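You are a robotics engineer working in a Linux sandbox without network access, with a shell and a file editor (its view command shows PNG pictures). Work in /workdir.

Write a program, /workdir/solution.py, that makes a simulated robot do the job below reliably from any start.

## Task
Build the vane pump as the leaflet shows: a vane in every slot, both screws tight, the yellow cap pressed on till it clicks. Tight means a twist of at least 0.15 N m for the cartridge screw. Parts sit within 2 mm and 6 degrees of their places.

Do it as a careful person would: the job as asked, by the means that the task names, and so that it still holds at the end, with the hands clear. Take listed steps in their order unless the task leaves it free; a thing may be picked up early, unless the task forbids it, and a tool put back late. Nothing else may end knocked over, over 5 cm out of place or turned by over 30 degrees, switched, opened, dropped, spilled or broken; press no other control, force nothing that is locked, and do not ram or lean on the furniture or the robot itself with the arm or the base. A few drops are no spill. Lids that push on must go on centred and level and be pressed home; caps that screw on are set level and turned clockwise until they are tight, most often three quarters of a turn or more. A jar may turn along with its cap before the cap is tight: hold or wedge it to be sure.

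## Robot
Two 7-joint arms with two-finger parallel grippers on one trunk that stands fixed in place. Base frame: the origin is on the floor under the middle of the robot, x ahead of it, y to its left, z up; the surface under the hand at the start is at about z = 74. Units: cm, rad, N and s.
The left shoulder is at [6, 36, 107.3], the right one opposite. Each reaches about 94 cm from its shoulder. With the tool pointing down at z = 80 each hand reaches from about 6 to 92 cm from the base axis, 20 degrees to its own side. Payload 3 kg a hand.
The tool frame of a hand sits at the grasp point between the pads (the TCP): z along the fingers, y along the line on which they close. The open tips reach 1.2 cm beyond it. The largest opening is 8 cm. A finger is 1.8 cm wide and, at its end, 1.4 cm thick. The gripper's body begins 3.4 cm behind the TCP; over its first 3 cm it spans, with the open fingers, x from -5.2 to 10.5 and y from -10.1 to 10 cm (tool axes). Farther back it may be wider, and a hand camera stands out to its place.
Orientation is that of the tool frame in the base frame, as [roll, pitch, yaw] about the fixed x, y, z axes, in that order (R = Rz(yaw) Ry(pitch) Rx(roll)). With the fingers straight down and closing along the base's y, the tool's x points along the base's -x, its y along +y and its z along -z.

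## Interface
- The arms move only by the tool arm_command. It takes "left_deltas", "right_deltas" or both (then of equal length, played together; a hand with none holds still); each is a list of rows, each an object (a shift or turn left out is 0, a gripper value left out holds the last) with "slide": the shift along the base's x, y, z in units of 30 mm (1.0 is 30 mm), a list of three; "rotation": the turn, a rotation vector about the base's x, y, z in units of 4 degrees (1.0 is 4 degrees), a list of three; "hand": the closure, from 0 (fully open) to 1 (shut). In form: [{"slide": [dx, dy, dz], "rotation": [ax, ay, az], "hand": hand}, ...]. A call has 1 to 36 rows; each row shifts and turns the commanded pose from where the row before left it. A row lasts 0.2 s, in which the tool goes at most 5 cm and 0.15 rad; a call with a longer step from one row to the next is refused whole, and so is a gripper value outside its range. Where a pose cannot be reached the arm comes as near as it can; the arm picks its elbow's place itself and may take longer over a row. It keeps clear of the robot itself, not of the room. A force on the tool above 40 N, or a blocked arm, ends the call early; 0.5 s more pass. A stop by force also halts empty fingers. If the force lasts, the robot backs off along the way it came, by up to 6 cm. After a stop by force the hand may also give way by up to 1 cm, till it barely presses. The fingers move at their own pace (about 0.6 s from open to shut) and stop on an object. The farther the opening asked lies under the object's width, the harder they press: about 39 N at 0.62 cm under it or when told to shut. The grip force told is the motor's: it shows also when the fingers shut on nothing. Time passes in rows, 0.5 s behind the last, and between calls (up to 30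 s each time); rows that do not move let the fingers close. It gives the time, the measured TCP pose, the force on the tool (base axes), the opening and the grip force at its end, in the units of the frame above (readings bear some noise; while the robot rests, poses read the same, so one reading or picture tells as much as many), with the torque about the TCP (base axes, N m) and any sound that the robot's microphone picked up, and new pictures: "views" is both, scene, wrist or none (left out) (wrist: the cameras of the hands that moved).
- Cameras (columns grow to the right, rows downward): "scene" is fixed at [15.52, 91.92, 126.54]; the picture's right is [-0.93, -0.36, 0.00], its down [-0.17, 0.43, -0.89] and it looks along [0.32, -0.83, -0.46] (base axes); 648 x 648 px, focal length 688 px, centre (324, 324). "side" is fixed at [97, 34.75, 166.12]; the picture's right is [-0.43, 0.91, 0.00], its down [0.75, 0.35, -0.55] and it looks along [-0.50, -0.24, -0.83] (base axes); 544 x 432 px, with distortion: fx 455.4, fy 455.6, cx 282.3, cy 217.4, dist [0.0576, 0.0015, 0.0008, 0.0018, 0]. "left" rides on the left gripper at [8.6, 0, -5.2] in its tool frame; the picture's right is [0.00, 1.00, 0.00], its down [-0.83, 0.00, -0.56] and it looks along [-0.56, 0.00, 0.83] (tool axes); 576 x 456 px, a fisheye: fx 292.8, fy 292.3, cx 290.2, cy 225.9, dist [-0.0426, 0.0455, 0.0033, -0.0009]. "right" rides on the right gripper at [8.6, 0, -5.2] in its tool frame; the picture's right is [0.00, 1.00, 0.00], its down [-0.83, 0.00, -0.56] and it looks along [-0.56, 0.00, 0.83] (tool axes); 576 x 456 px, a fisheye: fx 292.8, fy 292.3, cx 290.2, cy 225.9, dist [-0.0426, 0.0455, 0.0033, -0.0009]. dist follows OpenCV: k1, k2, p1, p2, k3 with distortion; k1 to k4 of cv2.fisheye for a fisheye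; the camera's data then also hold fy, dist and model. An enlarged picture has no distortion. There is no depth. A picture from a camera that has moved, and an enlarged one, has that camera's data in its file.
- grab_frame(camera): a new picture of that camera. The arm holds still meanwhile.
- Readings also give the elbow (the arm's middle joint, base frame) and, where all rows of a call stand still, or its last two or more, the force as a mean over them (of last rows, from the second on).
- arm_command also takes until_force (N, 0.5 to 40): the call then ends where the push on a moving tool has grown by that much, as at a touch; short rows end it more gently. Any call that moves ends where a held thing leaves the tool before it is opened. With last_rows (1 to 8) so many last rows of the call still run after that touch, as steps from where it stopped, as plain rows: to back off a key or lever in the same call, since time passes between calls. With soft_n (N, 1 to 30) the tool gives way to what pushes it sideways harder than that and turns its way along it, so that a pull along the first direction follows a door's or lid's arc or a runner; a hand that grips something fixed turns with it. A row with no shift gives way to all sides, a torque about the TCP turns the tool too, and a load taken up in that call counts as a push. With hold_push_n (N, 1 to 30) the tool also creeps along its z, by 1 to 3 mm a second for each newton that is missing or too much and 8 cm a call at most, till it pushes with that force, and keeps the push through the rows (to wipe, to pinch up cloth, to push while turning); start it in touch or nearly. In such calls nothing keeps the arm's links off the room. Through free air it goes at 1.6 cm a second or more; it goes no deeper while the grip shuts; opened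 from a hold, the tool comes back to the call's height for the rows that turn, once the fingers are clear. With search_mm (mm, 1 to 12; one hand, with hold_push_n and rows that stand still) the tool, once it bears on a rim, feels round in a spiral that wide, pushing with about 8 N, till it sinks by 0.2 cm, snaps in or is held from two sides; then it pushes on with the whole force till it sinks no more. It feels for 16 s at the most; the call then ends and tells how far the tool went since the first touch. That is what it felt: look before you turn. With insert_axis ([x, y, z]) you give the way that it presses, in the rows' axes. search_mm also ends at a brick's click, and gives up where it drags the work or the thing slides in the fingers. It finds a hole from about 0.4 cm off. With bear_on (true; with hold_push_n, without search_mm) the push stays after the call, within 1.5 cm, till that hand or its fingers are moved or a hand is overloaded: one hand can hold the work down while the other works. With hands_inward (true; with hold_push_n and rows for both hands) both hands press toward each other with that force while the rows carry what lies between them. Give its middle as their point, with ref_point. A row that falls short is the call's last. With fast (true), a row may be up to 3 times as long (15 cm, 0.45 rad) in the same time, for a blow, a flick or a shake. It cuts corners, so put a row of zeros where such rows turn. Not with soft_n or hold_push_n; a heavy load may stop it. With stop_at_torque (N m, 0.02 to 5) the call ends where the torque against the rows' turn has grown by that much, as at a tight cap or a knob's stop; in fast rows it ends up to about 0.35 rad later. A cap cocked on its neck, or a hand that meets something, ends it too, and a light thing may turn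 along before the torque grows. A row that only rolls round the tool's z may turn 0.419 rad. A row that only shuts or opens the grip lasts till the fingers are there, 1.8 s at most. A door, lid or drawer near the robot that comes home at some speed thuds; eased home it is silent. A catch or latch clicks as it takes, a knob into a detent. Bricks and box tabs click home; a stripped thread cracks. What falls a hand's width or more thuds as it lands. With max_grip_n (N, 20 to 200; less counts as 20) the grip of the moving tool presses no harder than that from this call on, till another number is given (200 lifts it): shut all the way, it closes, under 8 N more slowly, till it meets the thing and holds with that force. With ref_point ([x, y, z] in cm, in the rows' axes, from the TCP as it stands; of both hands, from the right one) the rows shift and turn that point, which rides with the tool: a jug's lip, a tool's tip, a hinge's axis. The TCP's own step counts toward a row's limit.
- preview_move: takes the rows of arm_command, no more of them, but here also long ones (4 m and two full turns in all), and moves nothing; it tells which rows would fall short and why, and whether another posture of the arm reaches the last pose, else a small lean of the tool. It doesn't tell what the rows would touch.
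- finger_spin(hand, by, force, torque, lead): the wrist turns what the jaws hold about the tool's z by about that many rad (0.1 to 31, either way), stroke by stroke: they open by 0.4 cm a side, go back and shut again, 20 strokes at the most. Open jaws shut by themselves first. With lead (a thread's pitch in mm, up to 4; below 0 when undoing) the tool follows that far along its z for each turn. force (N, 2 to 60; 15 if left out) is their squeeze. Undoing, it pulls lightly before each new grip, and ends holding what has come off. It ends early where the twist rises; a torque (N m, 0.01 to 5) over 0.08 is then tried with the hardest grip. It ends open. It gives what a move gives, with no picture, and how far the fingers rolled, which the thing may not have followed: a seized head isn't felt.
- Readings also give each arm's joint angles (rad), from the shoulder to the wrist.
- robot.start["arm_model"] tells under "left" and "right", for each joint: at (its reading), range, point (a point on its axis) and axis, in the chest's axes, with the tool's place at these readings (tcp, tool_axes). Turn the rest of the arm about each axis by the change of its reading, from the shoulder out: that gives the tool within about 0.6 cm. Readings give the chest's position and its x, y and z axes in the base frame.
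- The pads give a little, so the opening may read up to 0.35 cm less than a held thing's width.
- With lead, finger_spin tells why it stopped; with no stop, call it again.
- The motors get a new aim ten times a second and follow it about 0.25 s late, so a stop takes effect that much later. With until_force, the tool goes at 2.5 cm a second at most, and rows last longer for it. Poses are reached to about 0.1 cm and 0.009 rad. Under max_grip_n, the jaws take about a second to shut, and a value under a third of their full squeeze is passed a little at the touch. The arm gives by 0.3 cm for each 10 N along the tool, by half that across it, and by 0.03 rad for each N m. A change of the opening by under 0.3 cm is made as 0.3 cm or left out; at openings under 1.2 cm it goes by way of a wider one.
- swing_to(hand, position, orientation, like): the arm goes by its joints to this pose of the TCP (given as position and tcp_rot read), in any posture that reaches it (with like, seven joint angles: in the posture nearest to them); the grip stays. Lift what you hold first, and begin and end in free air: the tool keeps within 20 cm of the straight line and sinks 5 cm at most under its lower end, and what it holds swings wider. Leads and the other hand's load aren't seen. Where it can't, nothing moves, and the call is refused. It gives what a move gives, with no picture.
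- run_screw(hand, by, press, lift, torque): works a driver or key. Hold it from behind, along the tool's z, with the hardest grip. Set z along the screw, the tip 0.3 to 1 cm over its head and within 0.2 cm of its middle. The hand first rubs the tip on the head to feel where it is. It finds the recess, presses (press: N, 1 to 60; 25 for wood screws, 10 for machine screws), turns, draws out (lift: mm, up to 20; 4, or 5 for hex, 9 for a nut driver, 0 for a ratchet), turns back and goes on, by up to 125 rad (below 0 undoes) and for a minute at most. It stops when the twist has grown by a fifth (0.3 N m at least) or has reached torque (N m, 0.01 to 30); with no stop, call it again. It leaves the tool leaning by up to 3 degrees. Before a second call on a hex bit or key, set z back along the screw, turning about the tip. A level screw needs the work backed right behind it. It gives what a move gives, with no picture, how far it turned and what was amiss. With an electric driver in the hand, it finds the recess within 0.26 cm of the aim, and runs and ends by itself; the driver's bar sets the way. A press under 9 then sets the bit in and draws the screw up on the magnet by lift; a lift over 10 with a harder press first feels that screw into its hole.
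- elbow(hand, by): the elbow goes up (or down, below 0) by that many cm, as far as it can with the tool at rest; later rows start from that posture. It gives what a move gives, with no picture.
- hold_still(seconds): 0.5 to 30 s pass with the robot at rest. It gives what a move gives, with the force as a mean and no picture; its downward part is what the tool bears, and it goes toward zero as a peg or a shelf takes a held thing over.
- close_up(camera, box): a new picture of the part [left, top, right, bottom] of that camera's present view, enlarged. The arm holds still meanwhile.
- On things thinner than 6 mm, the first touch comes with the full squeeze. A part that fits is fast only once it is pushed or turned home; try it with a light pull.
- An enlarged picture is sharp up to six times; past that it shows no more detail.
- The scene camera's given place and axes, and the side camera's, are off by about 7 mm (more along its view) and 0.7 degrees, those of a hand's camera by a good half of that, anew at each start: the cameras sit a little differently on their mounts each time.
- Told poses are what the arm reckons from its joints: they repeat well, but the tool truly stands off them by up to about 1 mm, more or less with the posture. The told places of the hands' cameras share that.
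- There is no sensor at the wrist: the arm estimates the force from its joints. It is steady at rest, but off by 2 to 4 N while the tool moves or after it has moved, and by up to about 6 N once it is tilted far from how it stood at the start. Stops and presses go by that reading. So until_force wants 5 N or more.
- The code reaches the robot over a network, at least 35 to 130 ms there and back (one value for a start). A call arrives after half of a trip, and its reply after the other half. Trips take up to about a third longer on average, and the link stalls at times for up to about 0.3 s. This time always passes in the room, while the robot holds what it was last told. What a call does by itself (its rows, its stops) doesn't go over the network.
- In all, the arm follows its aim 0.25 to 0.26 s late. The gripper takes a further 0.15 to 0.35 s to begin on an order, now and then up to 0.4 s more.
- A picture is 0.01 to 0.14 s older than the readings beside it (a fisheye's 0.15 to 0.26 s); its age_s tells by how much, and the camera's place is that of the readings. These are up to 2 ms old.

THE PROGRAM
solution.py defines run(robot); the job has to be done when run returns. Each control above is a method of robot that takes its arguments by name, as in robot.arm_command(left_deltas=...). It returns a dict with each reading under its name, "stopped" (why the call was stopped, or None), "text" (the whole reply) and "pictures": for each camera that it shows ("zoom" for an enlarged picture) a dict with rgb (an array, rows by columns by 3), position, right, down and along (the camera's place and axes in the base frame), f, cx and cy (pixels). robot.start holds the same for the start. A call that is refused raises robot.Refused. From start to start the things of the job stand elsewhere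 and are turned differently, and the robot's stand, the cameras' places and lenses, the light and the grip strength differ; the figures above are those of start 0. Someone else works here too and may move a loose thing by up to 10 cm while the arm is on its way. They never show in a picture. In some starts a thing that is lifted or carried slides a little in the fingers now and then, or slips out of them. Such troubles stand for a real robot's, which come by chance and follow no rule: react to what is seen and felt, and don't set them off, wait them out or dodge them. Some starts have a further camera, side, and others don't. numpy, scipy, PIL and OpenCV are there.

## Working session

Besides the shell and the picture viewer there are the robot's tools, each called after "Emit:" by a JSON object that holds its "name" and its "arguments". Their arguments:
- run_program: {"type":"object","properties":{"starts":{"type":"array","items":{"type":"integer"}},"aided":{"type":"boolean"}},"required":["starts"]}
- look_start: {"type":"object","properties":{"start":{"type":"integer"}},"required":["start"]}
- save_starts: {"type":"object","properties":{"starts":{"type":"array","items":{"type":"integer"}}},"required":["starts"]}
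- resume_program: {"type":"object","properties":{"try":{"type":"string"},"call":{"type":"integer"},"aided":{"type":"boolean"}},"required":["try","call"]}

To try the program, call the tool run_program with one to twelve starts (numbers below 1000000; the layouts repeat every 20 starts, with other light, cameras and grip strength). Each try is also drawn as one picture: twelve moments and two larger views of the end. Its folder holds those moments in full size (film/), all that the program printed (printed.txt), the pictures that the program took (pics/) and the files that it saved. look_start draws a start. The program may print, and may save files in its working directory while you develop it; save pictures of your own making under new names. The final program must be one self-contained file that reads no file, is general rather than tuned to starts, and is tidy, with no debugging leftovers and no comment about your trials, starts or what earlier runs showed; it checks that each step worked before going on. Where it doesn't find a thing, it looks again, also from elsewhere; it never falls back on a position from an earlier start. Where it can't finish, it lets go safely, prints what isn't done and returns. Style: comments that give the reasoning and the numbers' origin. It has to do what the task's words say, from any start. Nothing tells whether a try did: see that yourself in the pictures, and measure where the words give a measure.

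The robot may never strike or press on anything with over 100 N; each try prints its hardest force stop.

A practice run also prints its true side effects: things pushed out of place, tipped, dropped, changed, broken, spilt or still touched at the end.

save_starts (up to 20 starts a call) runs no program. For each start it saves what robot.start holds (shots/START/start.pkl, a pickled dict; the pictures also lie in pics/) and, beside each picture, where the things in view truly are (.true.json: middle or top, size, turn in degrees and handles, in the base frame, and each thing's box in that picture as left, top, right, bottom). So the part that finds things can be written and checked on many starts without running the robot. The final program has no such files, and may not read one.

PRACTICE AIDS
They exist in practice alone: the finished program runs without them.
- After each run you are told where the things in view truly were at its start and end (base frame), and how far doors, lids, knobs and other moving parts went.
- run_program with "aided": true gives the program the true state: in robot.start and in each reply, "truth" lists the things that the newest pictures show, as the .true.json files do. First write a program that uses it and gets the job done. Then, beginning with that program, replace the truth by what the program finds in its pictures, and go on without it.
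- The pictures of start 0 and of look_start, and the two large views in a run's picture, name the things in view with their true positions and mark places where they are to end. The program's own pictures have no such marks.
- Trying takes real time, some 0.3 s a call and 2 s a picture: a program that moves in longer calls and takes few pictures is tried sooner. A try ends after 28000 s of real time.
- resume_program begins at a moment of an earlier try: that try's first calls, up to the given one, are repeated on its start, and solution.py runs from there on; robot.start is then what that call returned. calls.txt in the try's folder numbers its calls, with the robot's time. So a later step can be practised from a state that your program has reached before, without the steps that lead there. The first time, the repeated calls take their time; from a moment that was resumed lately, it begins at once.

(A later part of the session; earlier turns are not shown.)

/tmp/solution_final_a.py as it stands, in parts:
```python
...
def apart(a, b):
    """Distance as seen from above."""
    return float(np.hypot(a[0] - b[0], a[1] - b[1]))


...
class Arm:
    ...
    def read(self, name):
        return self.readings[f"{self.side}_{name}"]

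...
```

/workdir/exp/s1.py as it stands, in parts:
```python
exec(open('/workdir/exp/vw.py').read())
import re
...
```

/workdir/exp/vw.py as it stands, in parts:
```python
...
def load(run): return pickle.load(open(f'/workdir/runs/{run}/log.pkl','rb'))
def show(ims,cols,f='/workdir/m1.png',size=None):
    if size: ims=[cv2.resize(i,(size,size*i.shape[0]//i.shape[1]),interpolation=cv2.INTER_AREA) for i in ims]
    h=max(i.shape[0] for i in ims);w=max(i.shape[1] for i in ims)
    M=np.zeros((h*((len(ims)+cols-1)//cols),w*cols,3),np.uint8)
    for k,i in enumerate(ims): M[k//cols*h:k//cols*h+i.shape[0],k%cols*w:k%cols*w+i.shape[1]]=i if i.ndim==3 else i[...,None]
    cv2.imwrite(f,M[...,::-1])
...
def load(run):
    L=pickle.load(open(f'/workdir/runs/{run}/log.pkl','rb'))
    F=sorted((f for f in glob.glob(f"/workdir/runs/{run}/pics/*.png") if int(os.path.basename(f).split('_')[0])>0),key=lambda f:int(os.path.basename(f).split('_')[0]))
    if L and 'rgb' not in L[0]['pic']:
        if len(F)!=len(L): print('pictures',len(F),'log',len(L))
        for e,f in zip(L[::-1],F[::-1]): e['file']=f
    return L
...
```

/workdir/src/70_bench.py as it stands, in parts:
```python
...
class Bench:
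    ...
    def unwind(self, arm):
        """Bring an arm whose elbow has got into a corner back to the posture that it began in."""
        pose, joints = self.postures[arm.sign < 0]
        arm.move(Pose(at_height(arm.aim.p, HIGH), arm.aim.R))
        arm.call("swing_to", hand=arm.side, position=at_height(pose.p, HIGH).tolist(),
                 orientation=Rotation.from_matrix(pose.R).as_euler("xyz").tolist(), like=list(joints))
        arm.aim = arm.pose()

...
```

Emit:
{"name": "run_program", "arguments": {"starts": [100,101,102,103,104,105,106,107,108,109,110,111], "aided": false}}

```text
start 100: the program ran to its end; ended at 1556 s after 801 calls; force stops 0; side effects: none; picture: runs/041_start100/film.png
truly, at the start (base frame, cm): vane pump body middle [47.1, 15.4, 77.9], turned 95.0 degrees; locating pin middle [37.0, -8.4, 76.5], turned -90.0 degrees; locating pin middle [37.0, -12.8, 76.5], turned -90.0 degrees; cam ring middle [64.2, -28.0, 75.1], turned -172.0 degrees; slotted rotor middle [35.2, 7.3, 75.1], turned -154.0 degrees; vane middle [38.0, 27.6, 75.6], turned -90.0 degrees; vane middle [38.0, 31.8, 75.6], turned -90.0 degrees; vane middle [38.0, 36.0, 75.6], turned -90.0 degrees; vane middle [38.0, 40.2, 75.6], turned -90.0 degrees; vane middle [38.0, 44.4, 75.6], turned -90.0 degrees; vane middle [47.0, 27.6, 75.6], turned -90.0 degrees; vane middle [47.0, 31.8, 75.6], turned -90.0 degrees; vane middle [47.0, 36.0, 75.6], turned -90.0 degrees; vane middle [47.0, 40.2, 75.6], turned -90.0 degrees; vane middle [47.0, 44.4, 75.6], turned -90.0 degrees; pressure plate middle [59.9, 2.6, 75.1], turned -74.0 degrees
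truly, at the end (base frame, cm): vane pump body middle [47.1, 15.4, 77.9], turned 96.0 degrees; locating pin middle [50.5, 14.2, 78.4], turned -59.0 degrees; locating pin middle [43.7, 16.5, 78.4], turned -57.0 degrees; cam ring middle [47.1, 15.3, 78.7], turned 96.0 degrees; slotted rotor middle [47.1, 15.4, 78.7], turned -83.0 degrees; vane middle [49.0, 16.2, 78.7], turned 23.0 degrees; vane middle [46.9, 17.4, 78.7], turned -84.0 degrees; vane middle [45.1, 15.7, 78.7], turned 169.0 degrees; vane middle [46.2, 13.6, 78.7], turned 61.0 degrees; vane middle [47.4, 13.3, 78.7], turned -83.0 degrees; vane middle [49.1, 14.9, 78.7], turned -12.0 degrees; vane middle [48.1, 17.1, 78.7], turned 59.0 degrees; vane middle [45.7, 16.9, 78.7], turned 134.0 degrees; pressure plate middle [47.1, 15.3, 80.9], turned -85.0 degrees; flanged bush middle [47.1, 15.3, 81.3], turned 125.0 degrees; cartridge screw middle [50.2, 17.1, 79.0], turned 150.0 degrees
the pump is built

start 101: the program ran to its end; ended at 1657 s after 881 calls; force stops 0; side effects: none; picture: runs/041_start101/film.png
truly, at the start (base frame, cm): vane pump body middle [60.5, 20.1, 77.9], turned -178.0 degrees; locating pin middle [42.0, -3.4, 76.5], turned -90.0 degrees; locating pin middle [42.0, -7.8, 76.5], turned -90.0 degrees; cam ring middle [59.8, -4.4, 75.1], turned -120.0 degrees; slotted rotor middle [44.1, 13.7, 75.1], turned 96.0 degrees; vane middle [43.0, 32.6, 75.6], turned -90.0 degrees; vane middle [43.0, 36.8, 75.6], turned -90.0 degrees; vane middle [43.0, 41.0, 75.6], turned -90.0 degrees; vane middle [43.0, 45.2, 75.6], turned -90.0 degrees; vane middle [43.0, 49.4, 75.6], turned -90.0 degrees; vane middle [52.0, 32.6, 75.6], turned -90.0 degrees; vane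 middle [52.0, 36.8, 75.6], turned -90.0 degrees; vane middle [52.0, 41.0, 75.6], turned -90.0 degrees; vane middle [52.0, 45.2, 75.6], turned -90.0 degrees; vane middle [52.0, 49.4, 75.6], turned -90.0 degrees; pressure plate middle [75.9, -14.2, 75.1], turned 36.0 degrees
truly, at the end (base frame, cm): vane pump body middle [60.5, 20.1, 77.9], turned -178.0 degrees; locating pin middle [59.2, 16.8, 78.4], turned -9.0 degrees; locating pin middle [61.8, 23.4, 78.4], turned -13.0 degrees; cam ring middle [60.5, 20.1, 78.7], turned -178.0 degrees; slotted rotor middle [60.5, 20.1, 78.7], turned -178.0 degrees; vane middle [59.9, 18.1, 78.7], turned -106.0 degrees; vane middle [62.2, 18.9, 78.7], turned 146.0 degrees; vane middle [62.1, 21.3, 78.7], turned -143.0 degrees; vane middle [59.8, 22.0, 78.7], turned 109.0 degrees; vane middle [58.7, 21.3, 78.7], turned 146.0 degrees; vane middle [58.4, 20.0, 78.7], turned 1.0 degrees; vane middle [58.9, 18.8, 78.7], turned -143.0 degrees; vane middle [61.2, 18.1, 78.7], turned 110.0 degrees; vane middle [62.6, 20.1, 78.7], turned -178.0 degrees; vane middle [61.1, 22.1, 78.7], turned -107.0 degrees; pressure plate middle [60.5, 20.1, 80.9], turned 2.0 degrees
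once more: stopped in row 11 (left hand): the held thing left the tool; the commanded pose is now the measured one
once more: stopped in row 4 (right hand): the held thing left the tool; the commanded pose is now the measured one
once more: stopped in row 14 (left hand): the held thing left the tool; the commanded pose is now the measured one
the pump is built

start 102: the program ran to its end; ended at 1608 s after 873 calls; force stops 0; side effects: none; picture: runs/041_start102/film.png
truly, at the start (base frame, cm): vane pump body middle [56.2, 1.7, 77.9], turned 35.0 degrees; locating pin middle [37.0, -18.4, 76.5], turned -90.0 degrees; locating pin middle [37.0, -22.8, 76.5], turned -90.0 degrees; cam ring middle [33.1, -0.5, 75.1], turned -3.0 degrees; slotted rotor middle [51.9, 39.9, 75.1], turned 18.0 degrees; vane middle [38.0, 17.6, 75.6], turned -90.0 degrees; vane middle [38.0, 21.8, 75.6], turned -90.0 degrees; vane middle [38.0, 26.0, 75.6], turned -90.0 degrees; vane middle [38.0, 30.2, 75.6], turned -90.0 degrees; vane middle [38.0, 34.4, 75.6], turned -90.0 degrees; vane middle [47.0, 17.6, 75.6], turned -90.0 degrees; vane middle [47.0, 21.8, 75.6], turned -90.0 degrees; vane middle [47.0, 26.0, 75.6], turned -90.0 degrees; vane middle [47.0, 30.2, 75.6], turned -90.0 degrees; vane middle [47.0, 34.4, 75.6], turned -90.0 degrees; pressure plate middle [47.2, -18.1, 75.1], turned 122.0 degrees
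truly, at the end (base frame, cm): vane pump body middle [56.2, 1.7, 77.9], turned 35.0 degrees; locating pin middle [56.9, -1.8, 78.4], turned -67.0 degrees; locating pin middle [55.6, 5.2, 78.4], turned -51.0 degrees; cam ring middle [56.3, 1.7, 78.7], turned 35.0 degrees; slotted rotor middle [56.3, 1.7, 78.7], turned 35.0 degrees; vane middle [56.8, -0.3, 78.7], turned -73.0 degrees; vane middle [58.3, 1.6, 78.7], turned -2.0 degrees; vane middle [56.9, 3.6, 78.7], turned -109.0 degrees; vane middle [55.7, 3.6, 78.7], turned -73.0 degrees; vane middle [54.2, 1.7, 78.7], turned -1.0 degrees; vane middle [54.5, 0.5, 78.7], turned -145.0 degrees; vane middle [55.6, -0.3, 78.7], turned -109.0 degrees; vane middle [57.9, 0.4, 78.7], turned -38.0 degrees; vane middle [58.0, 2.9, 78.7], turned 34.0 degrees; vane middle [54.6, 2.9, 78.7], turned -37.0 degrees; pressure plate middle [56.3, 1.7, 80.9], turned -146.0 degrees
once more: the vane didn't come up
once more: the plate didn't come up
once more: the key has swung in the fingers
the pump is built

start 103: the program ran to its end; ended at 1654 s after 860 calls; force stops 1, the hardest at 40 N; side effects: none; picture: runs/041_start103/film.png
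truly, at the start (base frame, cm): vane pump body middle [38.1, 1.6, 77.9], turned -20.0 degrees; locating pin middle [32.0, -18.4, 76.5], turned -90.0 degrees; locating pin middle [32.0, -22.8, 76.5], turned -90.0 degrees; cam ring middle [58.5, -33.7, 75.1], turned -153.0 degrees; slotted rotor middle [54.0, 15.0, 75.1], turned -4.0 degrees; vane middle [33.0, 17.6, 75.6], turned -90.0 degrees; vane middle [33.0, 21.8, 75.6], turned -90.0 degrees; vane middle [33.0, 26.0, 75.6], turned -90.0 degrees; vane middle [33.0, 30.2, 75.6], turned -90.0 degrees; vane middle [33.0, 34.4, 75.6], turned -90.0 degrees; vane middle [42.0, 17.6, 75.6], turned -90.0 degrees; vane middle [42.0, 21.8, 75.6], turned -90.0 degrees; vane middle [42.0, 26.0, 75.6], turned -90.0 degrees; vane middle [42.0, 30.2, 75.6], turned -90.0 degrees; vane middle [42.0, 34.4, 75.6], turned -90.0 degrees; pressure plate middle [56.1, -15.6, 75.1], turned -110.0 degrees
truly, at the end (base frame, cm): vane pump body middle [37.8, 1.3, 77.9], turned -15.0 degrees; locating pin middle [35.6, -1.5, 78.4], turned -49.0 degrees; locating pin middle [40.0, 4.1, 78.4], turned -48.0 degrees; cam ring middle [37.8, 1.3, 78.7], turned -14.0 degrees; slotted rotor middle [37.8, 1.3, 78.7], turned -15.0 degrees; vane middle [37.9, -0.8, 78.7], turned -87.0 degrees; vane middle [39.8, 0.8, 78.7], turned -15.0 degrees; vane middle [38.9, 3.0, 78.7], turned -123.0 degrees; vane middle [36.5, 2.9, 78.7], turned -51.0 degrees; vane middle [35.8, 1.8, 78.7], turned -15.0 degrees; vane middle [39.8, 2.1, 78.7], turned -158.0 degrees; vane middle [37.7, 3.3, 78.7], turned -86.0 degrees; pressure plate middle [37.8, 1.2, 80.9], turned -15.0 degrees; flanged bush middle [37.8, 1.3, 81.3], turned 15.0 degrees; cartridge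 screw middle [38.4, -2.2, 79.0], turned -132.0 degrees; cartridge screw middle [37.2, 4.8, 79.0], turned -128.0 degrees
once more: stopped in row 7 (left hand): the held thing left the tool; the commanded pose is now the measured one
the pump is built

start 104: the program ran to its end; ended at 1624 s after 802 calls; force stops 0; side effects: none; picture: runs/041_start104/film.png
truly, at the start (base frame, cm): vane pump body middle [44.3, 6.8, 77.9], turned 73.0 degrees; locating pin middle [32.0, -8.4, 76.5], turned -90.0 degrees; locating pin middle [32.0, -12.8, 76.5], turned -90.0 degrees; cam ring middle [25.6, 4.2, 75.1], turned -110.0 degrees; slotted rotor middle [30.2, 22.3, 75.1], turned -87.0 degrees; vane middle [33.0, 27.6, 75.6], turned -90.0 degrees; vane middle [33.0, 31.8, 75.6], turned -90.0 degrees; vane middle [33.0, 36.0, 75.6], turned -90.0 degrees; vane middle [33.0, 40.2, 75.6], turned -90.0 degrees; vane middle [33.0, 44.4, 75.6], turned -90.0 degrees; vane middle [42.0, 27.6, 75.6], turned -90.0 degrees; vane middle [42.0, 31.8, 75.6], turned -90.0 degrees; vane middle [42.0, 36.0, 75.6], turned -90.0 degrees; vane middle [42.0, 40.2, 75.6], turned -90.0 degrees; vane middle [42.0, 44.4, 75.6], turned -90.0 degrees; pressure plate middle [53.9, -16.1, 75.1], turned 119.0 degrees
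truly, at the end (base frame, cm): vane pump body middle [44.3, 6.7, 77.9], turned 73.0 degrees; locating pin middle [41.6, 9.0, 78.4], turned -52.0 degrees; locating pin middle [46.9, 4.3, 78.4], turned -125.0 degrees; cam ring middle [44.3, 6.7, 78.7], turned -108.0 degrees; slotted rotor middle [44.2, 6.7, 78.7], turned -107.0 degrees; vane middle [43.6, 8.7, 78.7], turned -71.0 degrees; vane middle [42.1, 6.7, 78.7], turned 1.0 degrees; vane middle [43.6, 4.7, 78.7], turned 72.0 degrees; vane middle [46.0, 5.5, 78.7], turned 145.0 degrees; vane middle [46.0, 7.9, 78.7], turned -144.0 degrees; vane middle [44.9, 8.6, 78.7], turned -107.0 degrees; vane middle [42.6, 7.9, 78.7], turned -35.0 degrees; vane middle [42.6, 5.5, 78.7], turned -144.0 degrees; vane middle [44.9, 4.7, 78.7], turned 109.0 degrees; pressure plate middle [44.2, 6.6, 80.9], turned -107.0 degrees; flanged bush middle [44.2, 6.6, 81.3], turned 20.0 degrees
once more: the fingers met something at the vane
the pump is built

start 105: the program ran to its end; ended at 1696 s after 897 calls; force stops 0; side effects: none; picture: runs/041_start105/film.png
truly, at the start (base frame, cm): vane pump body middle [60.2, 1.1, 77.9], turned 99.0 degrees; locating pin middle [57.0, -18.4, 76.5], turned -90.0 degrees; locating pin middle [57.0, -22.8, 76.5], turned -90.0 degrees; cam ring middle [73.2, 5.0, 75.1], turned 86.0 degrees; slotted rotor middle [49.3, 19.7, 75.1], turned -116.0 degrees; vane middle [58.0, 17.6, 75.6], turned -90.0 degrees; vane middle [58.0, 21.8, 75.6], turned -90.0 degrees; vane middle [58.0, 26.0, 75.6], turned -90.0 degrees; vane middle [58.0, 30.2, 75.6], turned -90.0 degrees; vane middle [58.0, 34.4, 75.6], turned -90.0 degrees; vane middle [67.0, 17.6, 75.6],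 turned -90.0 degrees; vane middle [67.0, 21.8, 75.6], turned -90.0 degrees; vane middle [67.0, 26.0, 75.6], turned -90.0 degrees; vane middle [67.0, 30.2, 75.6], turned -90.0 degrees; vane middle [67.0, 34.4, 75.6], turned -90.0 degrees; pressure plate middle [76.0, -22.3, 75.1], turned -84.0 degrees
truly, at the end (base frame, cm): vane pump body middle [60.2, 1.1, 77.9], turned 99.0 degrees; locating pin middle [56.8, 2.0, 78.4], turned -87.0 degrees; locating pin middle [63.7, 0.1, 78.4], turned -78.0 degrees; cam ring middle [60.3, 1.0, 78.7], turned 99.0 degrees; slotted rotor middle [60.3, 1.1, 78.7], turned -81.0 degrees; vane middle [59.9, 3.1, 78.7], turned -82.0 degrees; vane middle [60.6, -1.0, 78.7], turned -81.0 degrees; vane middle [61.2, 2.9, 78.7], turned -117.0 degrees; pressure plate middle [60.2, 1.0, 80.9], turned -81.0 degrees; flanged bush middle [60.2, 1.0, 81.3], turned 69.0 degrees; cartridge screw middle [63.2, 3.0, 79.0], turned 164.0 degrees; cartridge screw middle [57.2, -0.9, 79.0], turned 87.0 degrees; yellow dust cap middle [60.2, 1.0, 82.2], turned -92.0 degrees
once more: the jaws didn't close on the ring as they should
once more: the screw has shifted in the fingers
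once more: the screw didn't come up
the pump is built

start 106: the program ran to its end; ended at 1618 s after 790 calls; force stops 0; side effects: none; picture: runs/041_start106/film.png
truly, at the start (base frame, cm): vane pump body middle [41.4, 9.1, 77.9], turned 140.0 degrees; locating pin middle [32.0, -13.4, 76.5], turned -90.0 degrees; locating pin middle [32.0, -17.8, 76.5], turned -90.0 degrees; cam ring middle [65.2, -33.0, 75.1], turned 110.0 degrees; slotted rotor middle [39.7, 46.3, 75.1], turned -122.0 degrees; vane middle [33.0, 22.6, 75.6], turned -90.0 degrees; vane middle [33.0, 26.8, 75.6], turned -90.0 degrees; vane middle [33.0, 31.0, 75.6], turned -90.0 degrees; vane middle [33.0, 35.2, 75.6], turned -90.0 degrees; vane middle [33.0, 39.4, 75.6], turned -90.0 degrees; vane middle [42.0, 22.6, 75.6], turned -90.0 degrees; vane middle [42.0, 26.8, 75.6], turned -90.0 degrees; vane middle [42.0, 31.0, 75.6], turned -90.0 degrees; vane middle [42.0, 35.2, 75.6], turned -90.0 degrees; vane middle [42.0, 39.4, 75.6], turned -90.0 degrees; pressure plate middle [45.5, -10.9, 75.1], turned -38.0 degrees
truly, at the end (base frame, cm): vane pump body middle [41.4, 9.1, 77.9], turned 141.0 degrees; locating pin middle [38.2, 7.5, 78.4], turned -73.0 degrees; locating pin middle [44.6, 10.8, 78.4], turned -75.0 degrees; cam ring middle [41.4, 9.1, 78.7], turned 141.0 degrees; slotted rotor middle [41.4, 9.1, 78.7], turned 139.0 degrees; vane middle [39.4, 9.3, 78.7], turned -4.0 degrees; vane middle [40.7, 7.2, 78.7], turned -112.0 degrees; vane middle [43.0, 7.8, 78.7], turned -40.0 degrees; vane middle [43.2, 10.2, 78.7], turned 31.0 degrees; vane middle [41.0, 11.1, 78.7], turned 103.0 degrees; vane middle [39.8, 10.5, 78.7], turned -40.0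 degrees; vane middle [41.9, 7.1, 78.7], turned -76.0 degrees; vane middle [43.5, 9.0, 78.7], turned -5.0 degrees; vane middle [42.2, 11.1, 78.7], turned 67.0 degrees; pressure plate middle [41.4, 9.2, 80.9], turned -39.0 degrees; flanged bush middle [41.4, 9.2, 81.3], turned 152.0 degrees
the pump is built

start 107: the program ran to its end; ended at 1743 s after 909 calls; force stops 0; side effects: none; picture: runs/041_start107/film.png
truly, at the start (base frame, cm): vane pump body middle [45.0, 10.0, 77.9], turned -90.0 degrees; locating pin middle [32.0, -8.4, 76.5], turned -90.0 degrees; locating pin middle [32.0, -12.8, 76.5], turned -90.0 degrees; cam ring middle [44.5, -6.1, 75.1], turned -39.0 degrees; slotted rotor middle [55.7, 29.9, 75.1], turned 112.0 degrees; vane middle [33.0, 27.6, 75.6], turned -90.0 degrees; vane middle [33.0, 31.8, 75.6], turned -90.0 degrees; vane middle [33.0, 36.0, 75.6], turned -90.0 degrees; vane middle [33.0, 40.2, 75.6], turned -90.0 degrees; vane middle [33.0, 44.4, 75.6], turned -90.0 degrees; vane middle [42.0, 27.6, 75.6], turned -90.0 degrees; vane middle [42.0, 31.8, 75.6], turned -90.0 degrees; vane middle [42.0, 36.0, 75.6], turned -90.0 degrees; vane middle [42.0, 40.2, 75.6], turned -90.0 degrees; vane middle [42.0, 44.4, 75.6], turned -90.0 degrees; pressure plate middle [57.8, 11.6, 75.1], turned 42.0 degrees
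truly, at the end (base frame, cm): vane pump body middle [45.0, 10.0, 77.9], turned -90.0 degrees; locating pin middle [41.7, 11.4, 78.4], turned -131.0 degrees; locating pin middle [48.2, 8.5, 78.4], turned -101.0 degrees; cam ring middle [45.0, 10.0, 78.7], turned -90.0 degrees; slotted rotor middle [45.0, 10.0, 78.7], turned 91.0 degrees; vane middle [43.6, 11.8, 78.7], turned -53.0 degrees; vane middle [43.0, 9.3, 78.7], turned 19.0 degrees; vane middle [45.0, 7.9, 78.7], turned -89.0 degrees; vane middle [47.0, 9.4, 78.7], turned 163.0 degrees; vane middle [46.1, 11.7, 78.7], turned -124.0 degrees; vane middle [44.9, 12.1, 78.7], turned -89.0 degrees; vane middle [43.0, 10.6, 78.7], turned -17.0 degrees; vane middle [43.8, 8.3, 78.7], turned -125.0 degrees; vane middle [46.2, 8.4, 78.7], turned 127.0 degrees; vane middle [46.9, 10.7, 78.7], turned -161.0 degrees; pressure plate middle [44.9, 10.0, 80.9], turned 90.0 degrees
once more: the fingers met something at the vane
once more: the vane didn't come up
once more: the screw didn't come up
once more: the key has swung in the fingers
the pump is built

start 108: the program ran to its end; ended at 1784 s after 926 calls; force stops 0; side effects: none; picture: runs/041_start108/film.png
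truly, at the start (base frame, cm): vane pump body middle [62.7, 24.9, 77.9], turned 151.0 degrees; locating pin middle [42.0, -23.4, 76.5], turned -90.0 degrees; locating pin middle [42.0, -27.8, 76.5], turned -90.0 degrees; cam ring middle [63.2, 6.4, 75.1], turned -116.0 degrees; slotted rotor middle [43.2, -5.3, 75.1], turned 112.0 degrees; vane middle [43.0, 12.6, 75.6], turned -90.0 degrees; vane middle [43.0, 16.8, 75.6], turned -90.0 degrees; vane middle [43.0, 21.0, 75.6], turned -90.0 degrees; vane middle [43.0, 25.2, 75.6], turned -90.0 degrees; vane middle [43.0, 29.4, 75.6], turned -90.0 degrees; vane middle [52.0, 12.6, 75.6], turned -90.0 degrees; vane middle [52.0, 16.8, 75.6], turned -90.0 degrees; vane middle [52.0, 21.0, 75.6], turned -90.0 degrees; vane middle [52.0, 25.2, 75.6], turned -90.0 degrees; vane middle [52.0, 29.4, 75.6], turned -90.0 degrees; pressure plate middle [58.0, -17.9, 75.1], turned -9.0 degrees
truly, at the end (base frame, cm): vane pump body middle [62.8, 24.9, 77.9], turned 151.0 degrees; locating pin middle [59.9, 22.7, 78.4], turned -47.0 degrees; locating pin middle [65.6, 27.0, 78.4], turned -51.0 degrees; cam ring middle [62.8, 24.9, 78.7], turned -29.0 degrees; slotted rotor middle [62.8, 24.9, 78.7], turned 151.0 degrees; vane middle [61.0, 25.9, 78.7], turned 151.0 degrees; vane middle [61.3, 23.5, 78.7], turned 43.0 degrees; pressure plate middle [62.8, 24.9, 80.9], turned -29.0 degrees; flanged bush middle [62.8, 24.9, 81.3], turned -7.0 degrees; cartridge screw middle [62.5, 21.3, 79.0], turned 176.0 degrees; cartridge screw middle [63.1, 28.4, 79.0], turned 87.0 degrees; yellow dust cap middle [62.8, 24.9, 82.1], turned -84.0 degrees; orange hex key middle [53.0, -39.0, 79.6], turned 101.0 degrees
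once more: stopped in row 19 (left hand): the held thing left the tool; the commanded pose is now the measured one
the pump is built

start 109: the program ran to its end; ended at 1762 s after 912 calls; force stops 0; side effects: none; picture: runs/041_start109/film.png
truly, at the start (base frame, cm): vane pump body middle [64.6, -7.7, 77.9], turned 151.0 degrees; locating pin middle [47.0, -28.4, 76.5], turned -90.0 degrees; locating pin middle [47.0, -32.8, 76.5], turned -90.0 degrees; cam ring middle [55.8, -28.5, 75.1], turned -78.0 degrees; slotted rotor middle [57.5, 30.6, 75.1], turned 47.0 degrees; vane middle [48.0, 7.6, 75.6], turned -90.0 degrees; vane middle [48.0, 11.8, 75.6], turned -90.0 degrees; vane middle [48.0, 16.0, 75.6], turned -90.0 degrees; vane middle [48.0, 20.2, 75.6], turned -90.0 degrees; vane middle [48.0, 24.4, 75.6], turned -90.0 degrees; vane middle [57.0, 7.6, 75.6], turned -90.0 degrees; vane middle [57.0, 11.8, 75.6], turned -90.0 degrees; vane middle [57.0, 16.0, 75.6], turned -90.0 degrees; vane middle [57.0, 20.2, 75.6], turned -90.0 degrees; vane middle [57.0, 24.4, 75.6], turned -90.0 degrees; pressure plate middle [70.8, -25.0, 75.1], turned 73.0 degrees
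truly, at the end (base frame, cm): vane pump body middle [64.6, -7.8, 77.9], turned 152.0 degrees; locating pin middle [61.8, -10.0, 78.4], turned -86.0 degrees; locating pin middle [67.5, -5.6, 78.4], turned -67.0 degrees; cam ring middle [64.6, -7.8, 78.7], turned -28.0 degrees; slotted rotor middle [64.7, -7.8, 78.7], turned -29.0 degrees; vane middle [63.2, -9.2, 78.7], turned -136.0 degrees; vane middle [65.6, -9.7, 78.7], turned 115.0 degrees; vane middle [66.4, -8.7, 78.7], turned 152.0 degrees; vane middle [62.8, -6.8, 78.7], turned 151.0 degrees; vane middle [62.6, -8.0, 78.7], turned -172.0 degrees; vane middle [64.3, -9.8, 78.7], turned -101.0 degrees; pressure plate middle [64.6, -7.8, 80.9], turned 152.0 degrees; flanged bush middle [64.6, -7.8, 81.3], turned -75.0 degrees; cartridge screw middle [64.9, -4.2, 79.0], turned -144.0 degrees; cartridge screw middle [64.4, -11.3, 79.0], turned 176.0 degrees; yellow dust cap middle [64.6, -7.8, 82.2], turned -145.0 degrees
once more: stopped in row 8 (left hand): the held thing left the tool; the commanded pose is now the measured one
once more: the plate didn't come up
once more: the key has swung in the fingers
once more: stopped in row 9 (right hand): the held thing left the tool; the commanded pose is now the measured one
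the pump is built

start 110: the program ran to its end; ended at 1479 s after 765 calls; force stops 0; side effects: none; picture: runs/041_start110/film.png
truly, at the start (base frame, cm): vane pump body middle [49.5, -2.5, 77.9], turned -3.0 degrees; locating pin middle [32.0, -13.4, 76.5], turned -90.0 degrees; locating pin middle [32.0, -17.8, 76.5], turned -90.0 degrees; cam ring middle [33.3, 6.8, 75.1], turned 21.0 degrees; slotted rotor middle [63.3, 46.6, 75.1], turned 50.0 degrees; vane middle [33.0, 22.6, 75.6], turned -90.0 degrees; vane middle [33.0, 26.8, 75.6], turned -90.0 degrees; vane middle [33.0, 31.0, 75.6], turned -90.0 degrees; vane middle [33.0, 35.2, 75.6], turned -90.0 degrees; vane middle [33.0, 39.4, 75.6], turned -90.0 degrees; vane middle [42.0, 22.6, 75.6], turned -90.0 degrees; vane middle [42.0, 26.8, 75.6], turned -90.0 degrees; vane middle [42.0, 31.0, 75.6], turned -90.0 degrees; vane middle [42.0, 35.2, 75.6], turned -90.0 degrees; vane middle [42.0, 39.4, 75.6], turned -90.0 degrees; pressure plate middle [54.3, -21.4, 75.1], turned -53.0 degrees
truly, at the end (base frame, cm): vane pump body middle [49.5, -2.5, 77.9], turned -3.0 degrees; locating pin middle [47.9, -5.7, 78.4], turned -104.0 degrees; locating pin middle [51.1, 0.7, 78.4], turned -101.0 degrees; cam ring middle [49.5, -2.5, 78.7], turned -3.0 degrees; slotted rotor middle [49.5, -2.5, 78.7], turned -3.0 degrees; vane middle [47.7, -3.6, 78.7], turned -147.0 degrees; vane middle [50.0, -4.5, 78.7], turned -75.0 degrees; vane middle [51.5, -2.6, 78.7], turned -3.0 degrees; vane middle [50.2, -0.6, 78.7], turned -111.0 degrees; vane middle [47.8, -1.2, 78.7], turned 141.0 degrees; vane middle [47.4, -2.4, 78.7], turned -3.0 degrees; vane middle [48.7, -4.4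, 78.7], turned -109.0 degrees; vane middle [51.2, -1.3, 78.7], turned 33.0 degrees; vane middle [48.9, -0.5, 78.7], turned 106.0 degrees; pressure plate middle [49.5, -2.5, 80.9], turned -3.0 degrees; flanged bush middle [49.5, -2.5, 81.3], turned -33.0 degrees
the pump is built

start 111: the program ran to its end; ended at 1621 s after 844 calls; force stops 0; side effects: none; picture: runs/041_start111/film.png
truly, at the start (base frame, cm): vane pump body middle [58.8, -2.6, 77.9], turned -3.0 degrees; locating pin middle [42.0, -23.4, 76.5], turned -90.0 degrees; locating pin middle [42.0, -27.8, 76.5], turned -90.0 degrees; cam ring middle [42.9, -11.8, 75.1], turned -52.0 degrees; slotted rotor middle [60.5, 10.9, 75.1], turned -172.0 degrees; vane middle [43.0, 12.6, 75.6], turned -90.0 degrees; vane middle [43.0, 16.8, 75.6], turned -90.0 degrees; vane middle [43.0, 21.0, 75.6], turned -90.0 degrees; vane middle [43.0, 25.2, 75.6], turned -90.0 degrees; vane middle [43.0, 29.4, 75.6], turned -90.0 degrees; vane middle [52.0, 12.6, 75.6], turned -90.0 degrees; vane middle [52.0, 16.8, 75.6], turned -90.0 degrees; vane middle [52.0, 21.0, 75.6], turned -90.0 degrees; vane middle [52.0, 25.2, 75.6], turned -90.0 degrees; vane middle [52.0, 29.4, 75.6], turned -90.0 degrees; pressure plate middle [57.7, -20.0, 75.1], turned 17.0 degrees
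truly, at the end (base frame, cm): vane pump body middle [58.9, -2.5, 77.9], turned -3.0 degrees; locating pin middle [57.3, -5.7, 78.4], turned -68.0 degrees; locating pin middle [60.5, 0.7, 78.4], turned -68.0 degrees; cam ring middle [58.9, -2.5, 78.7], turned -2.0 degrees; slotted rotor middle [58.9, -2.5, 78.7], turned 178.0 degrees; vane middle [58.2, -4.4, 78.7], turned -111.0 degrees; vane middle [60.5, -3.8, 78.7], turned -39.0 degrees; vane middle [61.0, -2.6, 78.7], turned -1.0 degrees; vane middle [59.6, -0.6, 78.7], turned -111.0 degrees; vane middle [57.3, -1.2, 78.7], turned -38.0 degrees; vane middle [56.8, -2.4, 78.7], turned -2.0 degrees; vane middle [57.2, -3.7, 78.7], turned 33.0 degrees; vane middle [59.4, -4.5, 78.7], turned -75.0 degrees; vane middle [60.6, -1.4, 78.7], turned 33.0 degrees; vane middle [58.3, -0.5, 78.7], turned -75.0 degrees; pressure plate middle [58.9, -2.5, 80.9], turned -2.0 degrees
once more: the plate isn't where it was seen
the pump is built
```

```bash
cd /workdir && cp solution.py /tmp/solution_final_b.py && cp -r src /tmp/src_b && ls runs/041_start100 runs/041_start100/film; cat exp/ends.py; grep -n "run_screw" runs/041_start100/calls.txt | head; tail -5 runs/041_start100/calls.txt | cut -c1-300; timeout 200 python3 exp/ends.py 041
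```

```text
runs/041_start100:
calls.txt
film
film.png
pics
printed.txt
solution.py

runs/041_start100/film:
00_0s.png
01_52s.png
02_94s.png
03_154s.png
04_245s.png
05_343s.png
06_528s.png
07_687s.png
08_847s.png
09_1100s.png
10_1300s.png
11_1556s.png
"ends.py RUN : last wrist picture (pump) and last film frame of each start"
import cv2,numpy as np,glob,sys,os
ims=[]
for r in sorted(glob.glob(f'/workdir/runs/{sys.argv[1]}_start*'),key=lambda r:int(r.split('start')[1])):
    a=cv2.imread(sorted(glob.glob(r+'/film/*'))[-1]); a=cv2.resize(a,(260,260),interpolation=cv2.INTER_AREA)
    P=sorted(glob.glob(r+'/pics/*.png'),key=lambda f:int(os.path.basename(f).split('_')[0]))
    b=cv2.resize(cv2.imread(P[-1]),(260,260),interpolation=cv2.INTER_AREA); b=(255*(b/255.)**.8).astype(np.uint8)
    cv2.putText(a,r.split('start')[1],(5,22),0,.8,(0,255,255),2); ims.append(np.hstack([a,b]))
while len(ims)%3: ims.append(0*ims[0])
cv2.imwrite('/workdir/m1.png',np.vstack([np.hstack(ims[i:i+3]) for i in range(0,len(ims),3)]))
636:636 972.1 s run_screw
647:647 1034.3 s run_screw
658:658 1099.6 s run_screw
671:671 1159.5 s run_screw
685:685 1233.1 s run_screw
695:695 1292.5 s run_screw
707:707 1357.3 s run_screw
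721:721 1417.4 s run_screw
735:735 1448.3 s run_screw
745:745 1476.3 s run_screw
797 1549.5 s arm_command
798 1550.5 s hold_still
799 1550.6 s close_up
800 1552.6 s arm_command
801 1555.8 s arm_command
```

View /workdir/runs/041_start103/film.png

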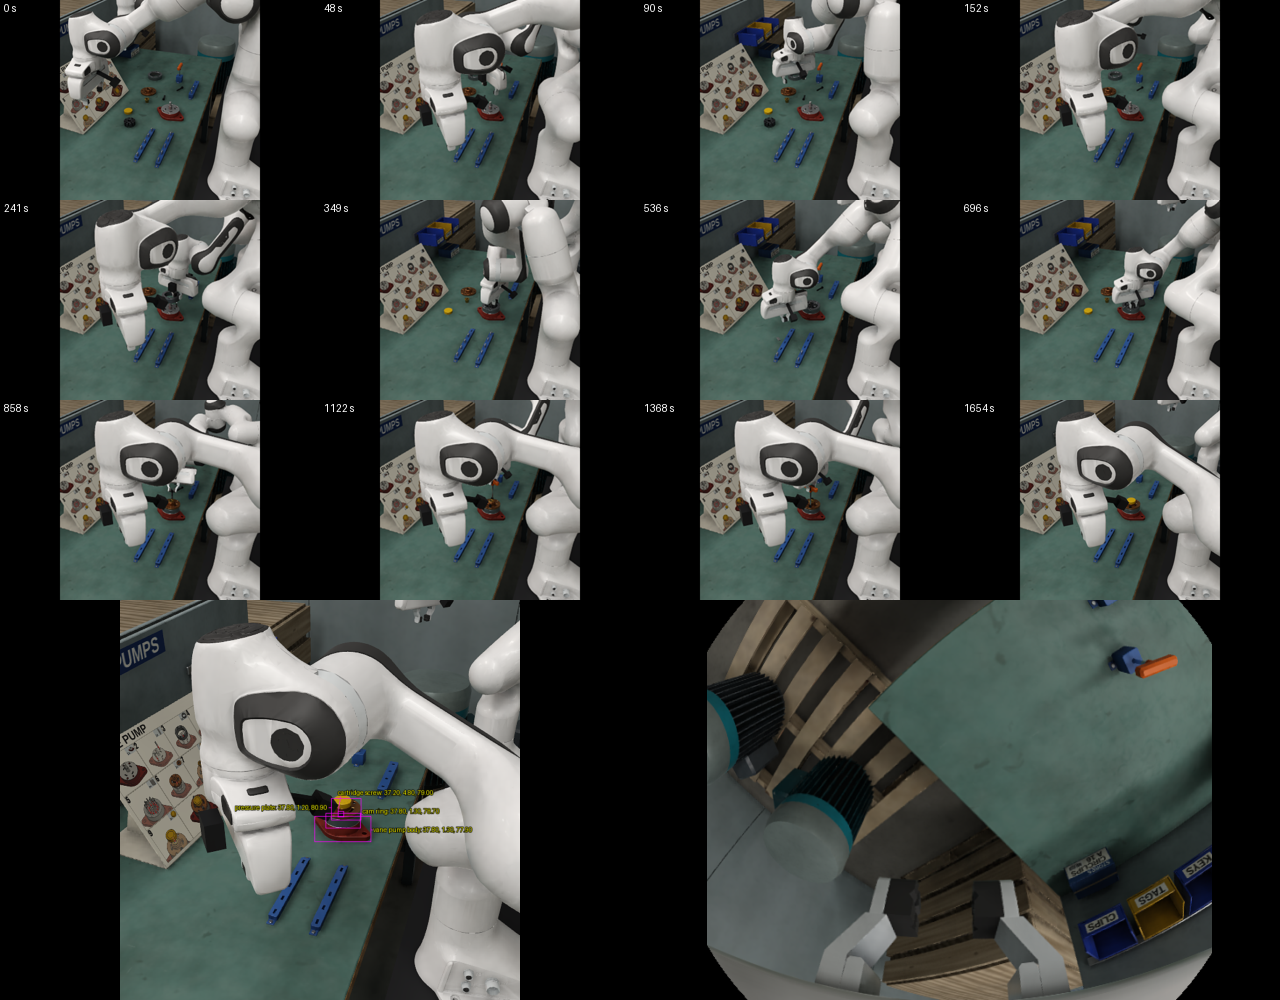

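View /workdir/m1.png

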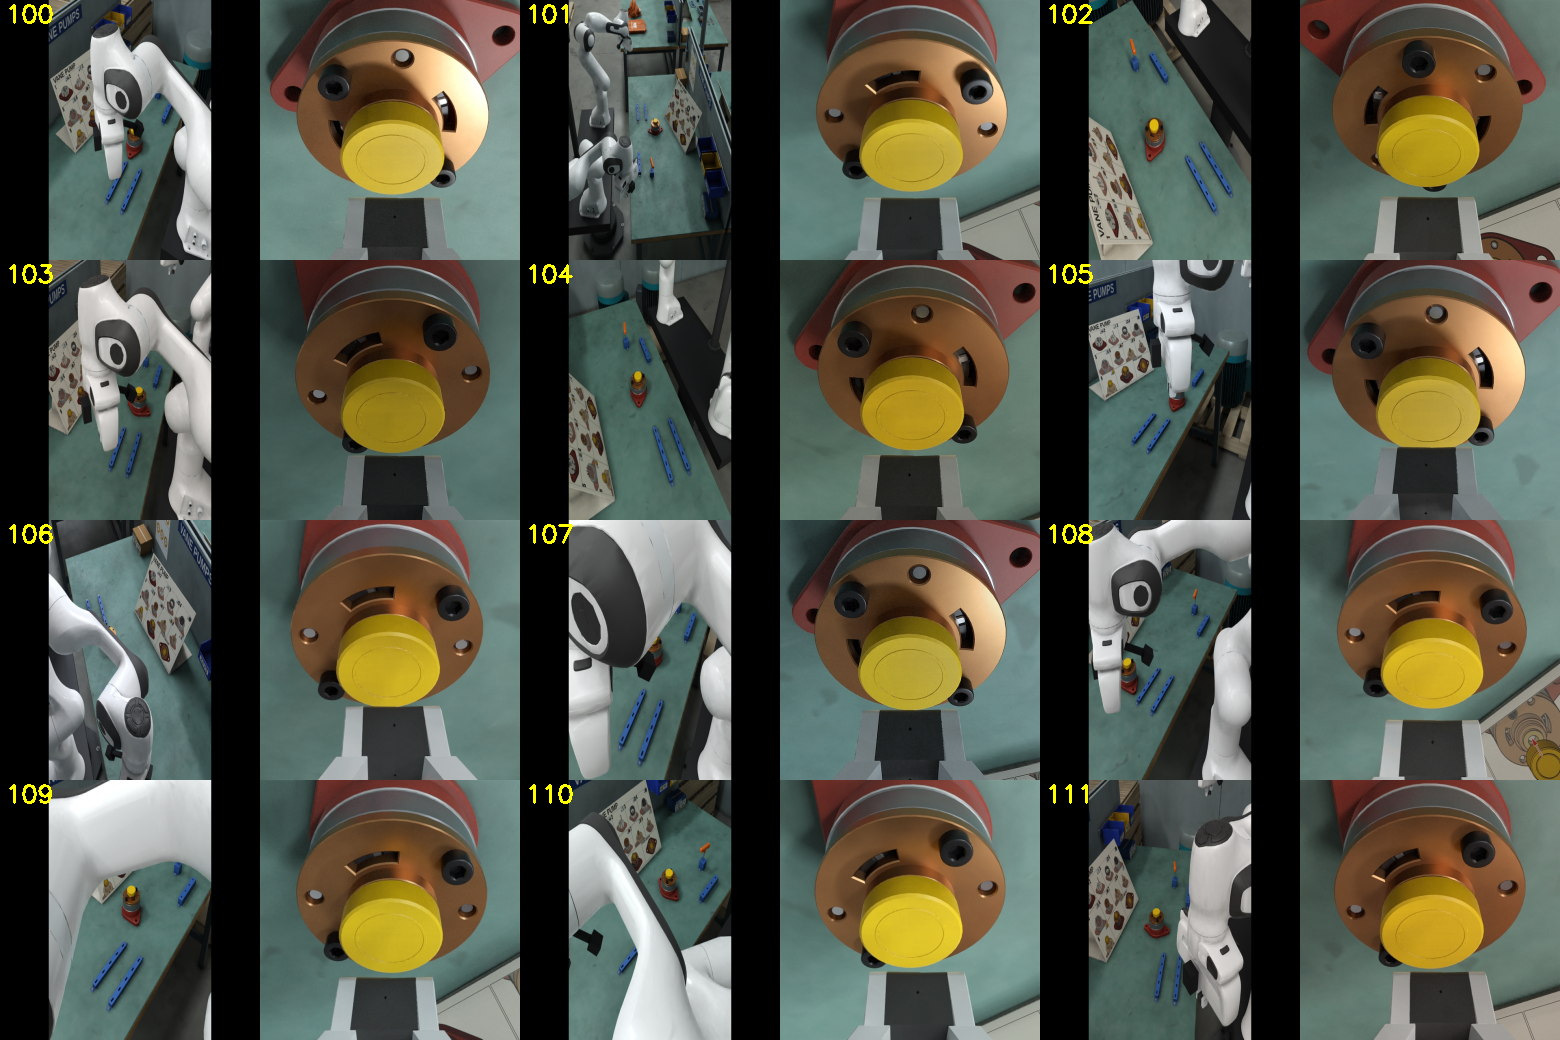

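```bash
cd /workdir && ls runs/041_start100/pics | tail -8; ls runs/041_start100/pics | wc -l; cat runs/041_start103/printed.txt; grep -n "twist" runs/036_start5[0-4]/out.txt | sed 's/.*STOP/STOP/' | cut -c1-260 | head -12; grep -h "snap" runs/036_*/out.txt | sed 's/.*F=/F=/' | cut -c1-260 | head -14
```

```text
840_zoom.json
840_zoom.png
845_zoom.json
845_zoom.png
846_zoom.json
846_zoom.png
862_zoom.json
862_zoom.png
328
once more: stopped in row 7 (left hand): the held thing left the tool; the commanded pose is now the measured one
the pump is built
STOP the twist has grown >>['turned: 2.112']
STOP the twist has grown >>['turned: 6.056']
STOP the twist has grown >>['turned: 0.07']
STOP the twist has grown >>['turned: 0.087']
STOP the twist has grown >>['turned: 1.553']
STOP the twist has grown >>['turned: 6.65']
STOP the twist has grown >>['turned: 0.0']
STOP the twist has grown >>['turned: 0.087']
STOP the grip bears no more twist >>['turned: 0.332']
STOP the grip bears no more twist >>['turned: 4.538']
STOP the grip bears no more twist >>['turned: 0.087']
STOP the grip bears no more twist >>['turned: 0.087']
F=[2.0, 0.4, 1.0] Tz=-0.06 o=0.88 g=0.0 STOP stopped in row 19 (left hand): the force on the tool passed its limit at 40 N (the readings are from after the stop); the commanded pose is now the me >>['heard: snap']
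F=[0.3, -0.4, 1.9] Tz=0.02 o=4.64 g=0.0 >>['heard: snap']
F=[-1.4, 1.3, 2.4] Tz=-0.12 o=0.0 g=32.9 STOP stopped in row 22 (left hand): the force on the tool changed by as much as was asked; the commanded pose now lies on the row's line, as far along as t >>['heard: snap']
F=[-0.6, 0.7, 2.8] Tz=0.09 o=0.0 g=19.1 STOP stopped in row 22 (left hand): the force on the tool changed by as much as was asked; the commanded pose now lies on the row's line, as far along as t >>['heard: snap']
F=[0.4, 0.8, 1.9] Tz=0.02 o=0.0 g=23.5 STOP stopped in row 22 (left hand): the force on the tool changed by as much as was asked; the commanded pose now lies on the row's line, as far along as t >>['heard: snap']
F=[1.6, -1.1, -0.3] Tz=-0.11 o=4.19 g=22.1 STOP stopped in row 7 (left hand): the force on the tool changed by as much as was asked; the commanded pose now lies on the row's line, as far along as th >>['heard: snap']
F=[0.6, -0.2, 2.2] Tz=-0.09 o=0.0 g=33.8 STOP stopped in row 22 (left hand): the force on the tool changed by as much as was asked; the commanded pose now lies on the row's line, as far along as t >>['heard: snap']
F=[-1.8, 0.2, 2.1] Tz=-0.02 o=0.0 g=31.9 STOP stopped in row 22 (left hand): the force on the tool changed by as much as was asked; the commanded pose now lies on the row's line, as far along as t >>['heard: snap']
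F=[3.5, -0.5, 3.0] Tz=-0.12 o=0.0 g=31.0 STOP stopped in row 22 (left hand): the force on the tool changed by as much as was asked; the commanded pose now lies on the row's line, as far along as t >>['heard: snap']
F=[0.1, 1.0, 3.3] Tz=0.02 o=0.0 g=31.7 STOP stopped in row 22 (left hand): the force on the tool changed by as much as was asked; the commanded pose now lies on the row's line, as far along as t >>['heard: snap']
F=[-0.9, 0.7, 2.0] Tz=-0.1 o=0.0 g=22.1 STOP stopped in row 22 (left hand): the force on the tool changed by as much as was asked; the commanded pose now lies on the row's line, as far along as t >>['heard: snap']
```

```bash
cd /workdir && cat runs/041_start100/pics/862_zoom.json; echo; cat > exp/vanes.py <<'EOF'
"vanes.py RUN : last picture of the rotor before the plate goes on"
exec(open('/workdir/exp/vw.py').read())
import json
ims=[]
for r in sorted(glob.glob(f'/workdir/runs/{sys.argv[1]}_start*'),key=lambda r:int(r.split('start')[1])):
    P=sorted(glob.glob(r+'/pics/*_zoom.png'),key=lambda f:int(os.path.basename(f).split('_')[0]))
    def spot(f,z):
        j=json.load(open(f[:-3]+'json')); p,a=np.array(j['position']),np.array(j['along']); return p+a*(z-p[2])/a[2]
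    pump=spot(P[-1],80.6); pick=None
    for f in P:
        if apart(spot(f,79.8),pump)<1.5:
            im=cv2.imread(f)[...,::-1].copy(); h=len(im); c=im[h//4:-h//4,h//4:-h//4].astype(float)
            if np.mean((c[...,0]>1.25*c[...,2]+8)&(c[...,1]>1.08*c[...,2]))<.12: 
                if pick is None or int(os.path.basename(f).split('_')[0])<pick[2]+60 or True: pick=(f,im,int(os.path.basename(f).split('_')[0]))
    im=(255*(cv2.resize(pick[1],(390,390),interpolation=cv2.INTER_AREA)/255.)**.7).astype(np.uint8)
    cv2.putText(im,r.split('start')[1]+' #%d'%pick[2],(5,22),0,.8,(255,255,0),2); ims.append(im)
show(ims,4)
EOF
timeout 400 python3 exp/vanes.py 041; grep -h "no more twist" runs/03[36]_*/out.txt | sed 's/.*F=/F=/' | cut -c1-200 | head -30; grep -hc "no more twist" runs/03[36]_*/out.txt | tr '\n' ' '
```

```text
{"position": [37.27, 17.55, 92.66], "right": [0.2138, 0.9768, -0.0007], "down": [0.8083, -0.1765, 0.5616], "along": [0.5485, -0.1207, -0.8274], "f": 792.4, "cx": 285.2, "cy": 191.1, "age_s": 0.187}
F=[0.1, -0.7, -0.7] Tz=0.1 o=1.58 g=20.6 STOP the grip bears no more twist >>['turned: 2.548']
F=[1.7, -1.2, -3.1] Tz=0.06 o=1.58 g=21.3 STOP the grip bears no more twist >>['turned: 0.925']
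F=[-0.7, -2.9, -1.4] Tz=0.14 o=1.58 g=21.3 STOP the grip bears no more twist >>['turned: 0.087']
F=[-2.1, 0.7, -2.0] Tz=0.06 o=1.58 g=20.8 STOP the grip bears no more twist >>['turned: 0.087']
F=[0.7, 0.1, 1.7] Tz=-0.05 o=1.56 g=22.2 STOP the grip bears no more twist >>['turned: 6.039']
F=[0.3, 1.0, -0.4] Tz=0.04 o=1.56 g=21.7 STOP the grip bears no more twist >>['turned: 0.349']
F=[-1.9, 0.3, 1.0] Tz=0.35 o=1.56 g=22.1 STOP the grip bears no more twist >>['turned: 0.087']
F=[-1.0, 0.6, 1.3] Tz=0.2 o=1.6 g=22.0 STOP the grip bears no more twist >>['turned: 0.087']
F=[1.0, -0.2, 0.5] Tz=0.3 o=1.6 g=21.8 STOP the grip bears no more twist >>['turned: 0.367']
F=[-1.8, 0.6, 1.2] Tz=-0.07 o=1.58 g=22.0 STOP the grip bears no more twist >>['turned: 0.332']
F=[0.3, 0.1, 1.1] Tz=-0.17 o=1.58 g=22.0 STOP the grip bears no more twist >>['turned: 4.538']
F=[-1.7, -0.5, 1.3] Tz=-0.03 o=1.58 g=22.2 STOP the grip bears no more twist >>['turned: 0.087']
F=[0.1, 0.6, 0.8] Tz=-0.05 o=1.58 g=21.8 STOP the grip bears no more twist >>['turned: 0.087']
0 0 0 0 0 0 0 0 0 4 0 0 0 5 0 0 0 0 4 0 0 0 0 0 
```

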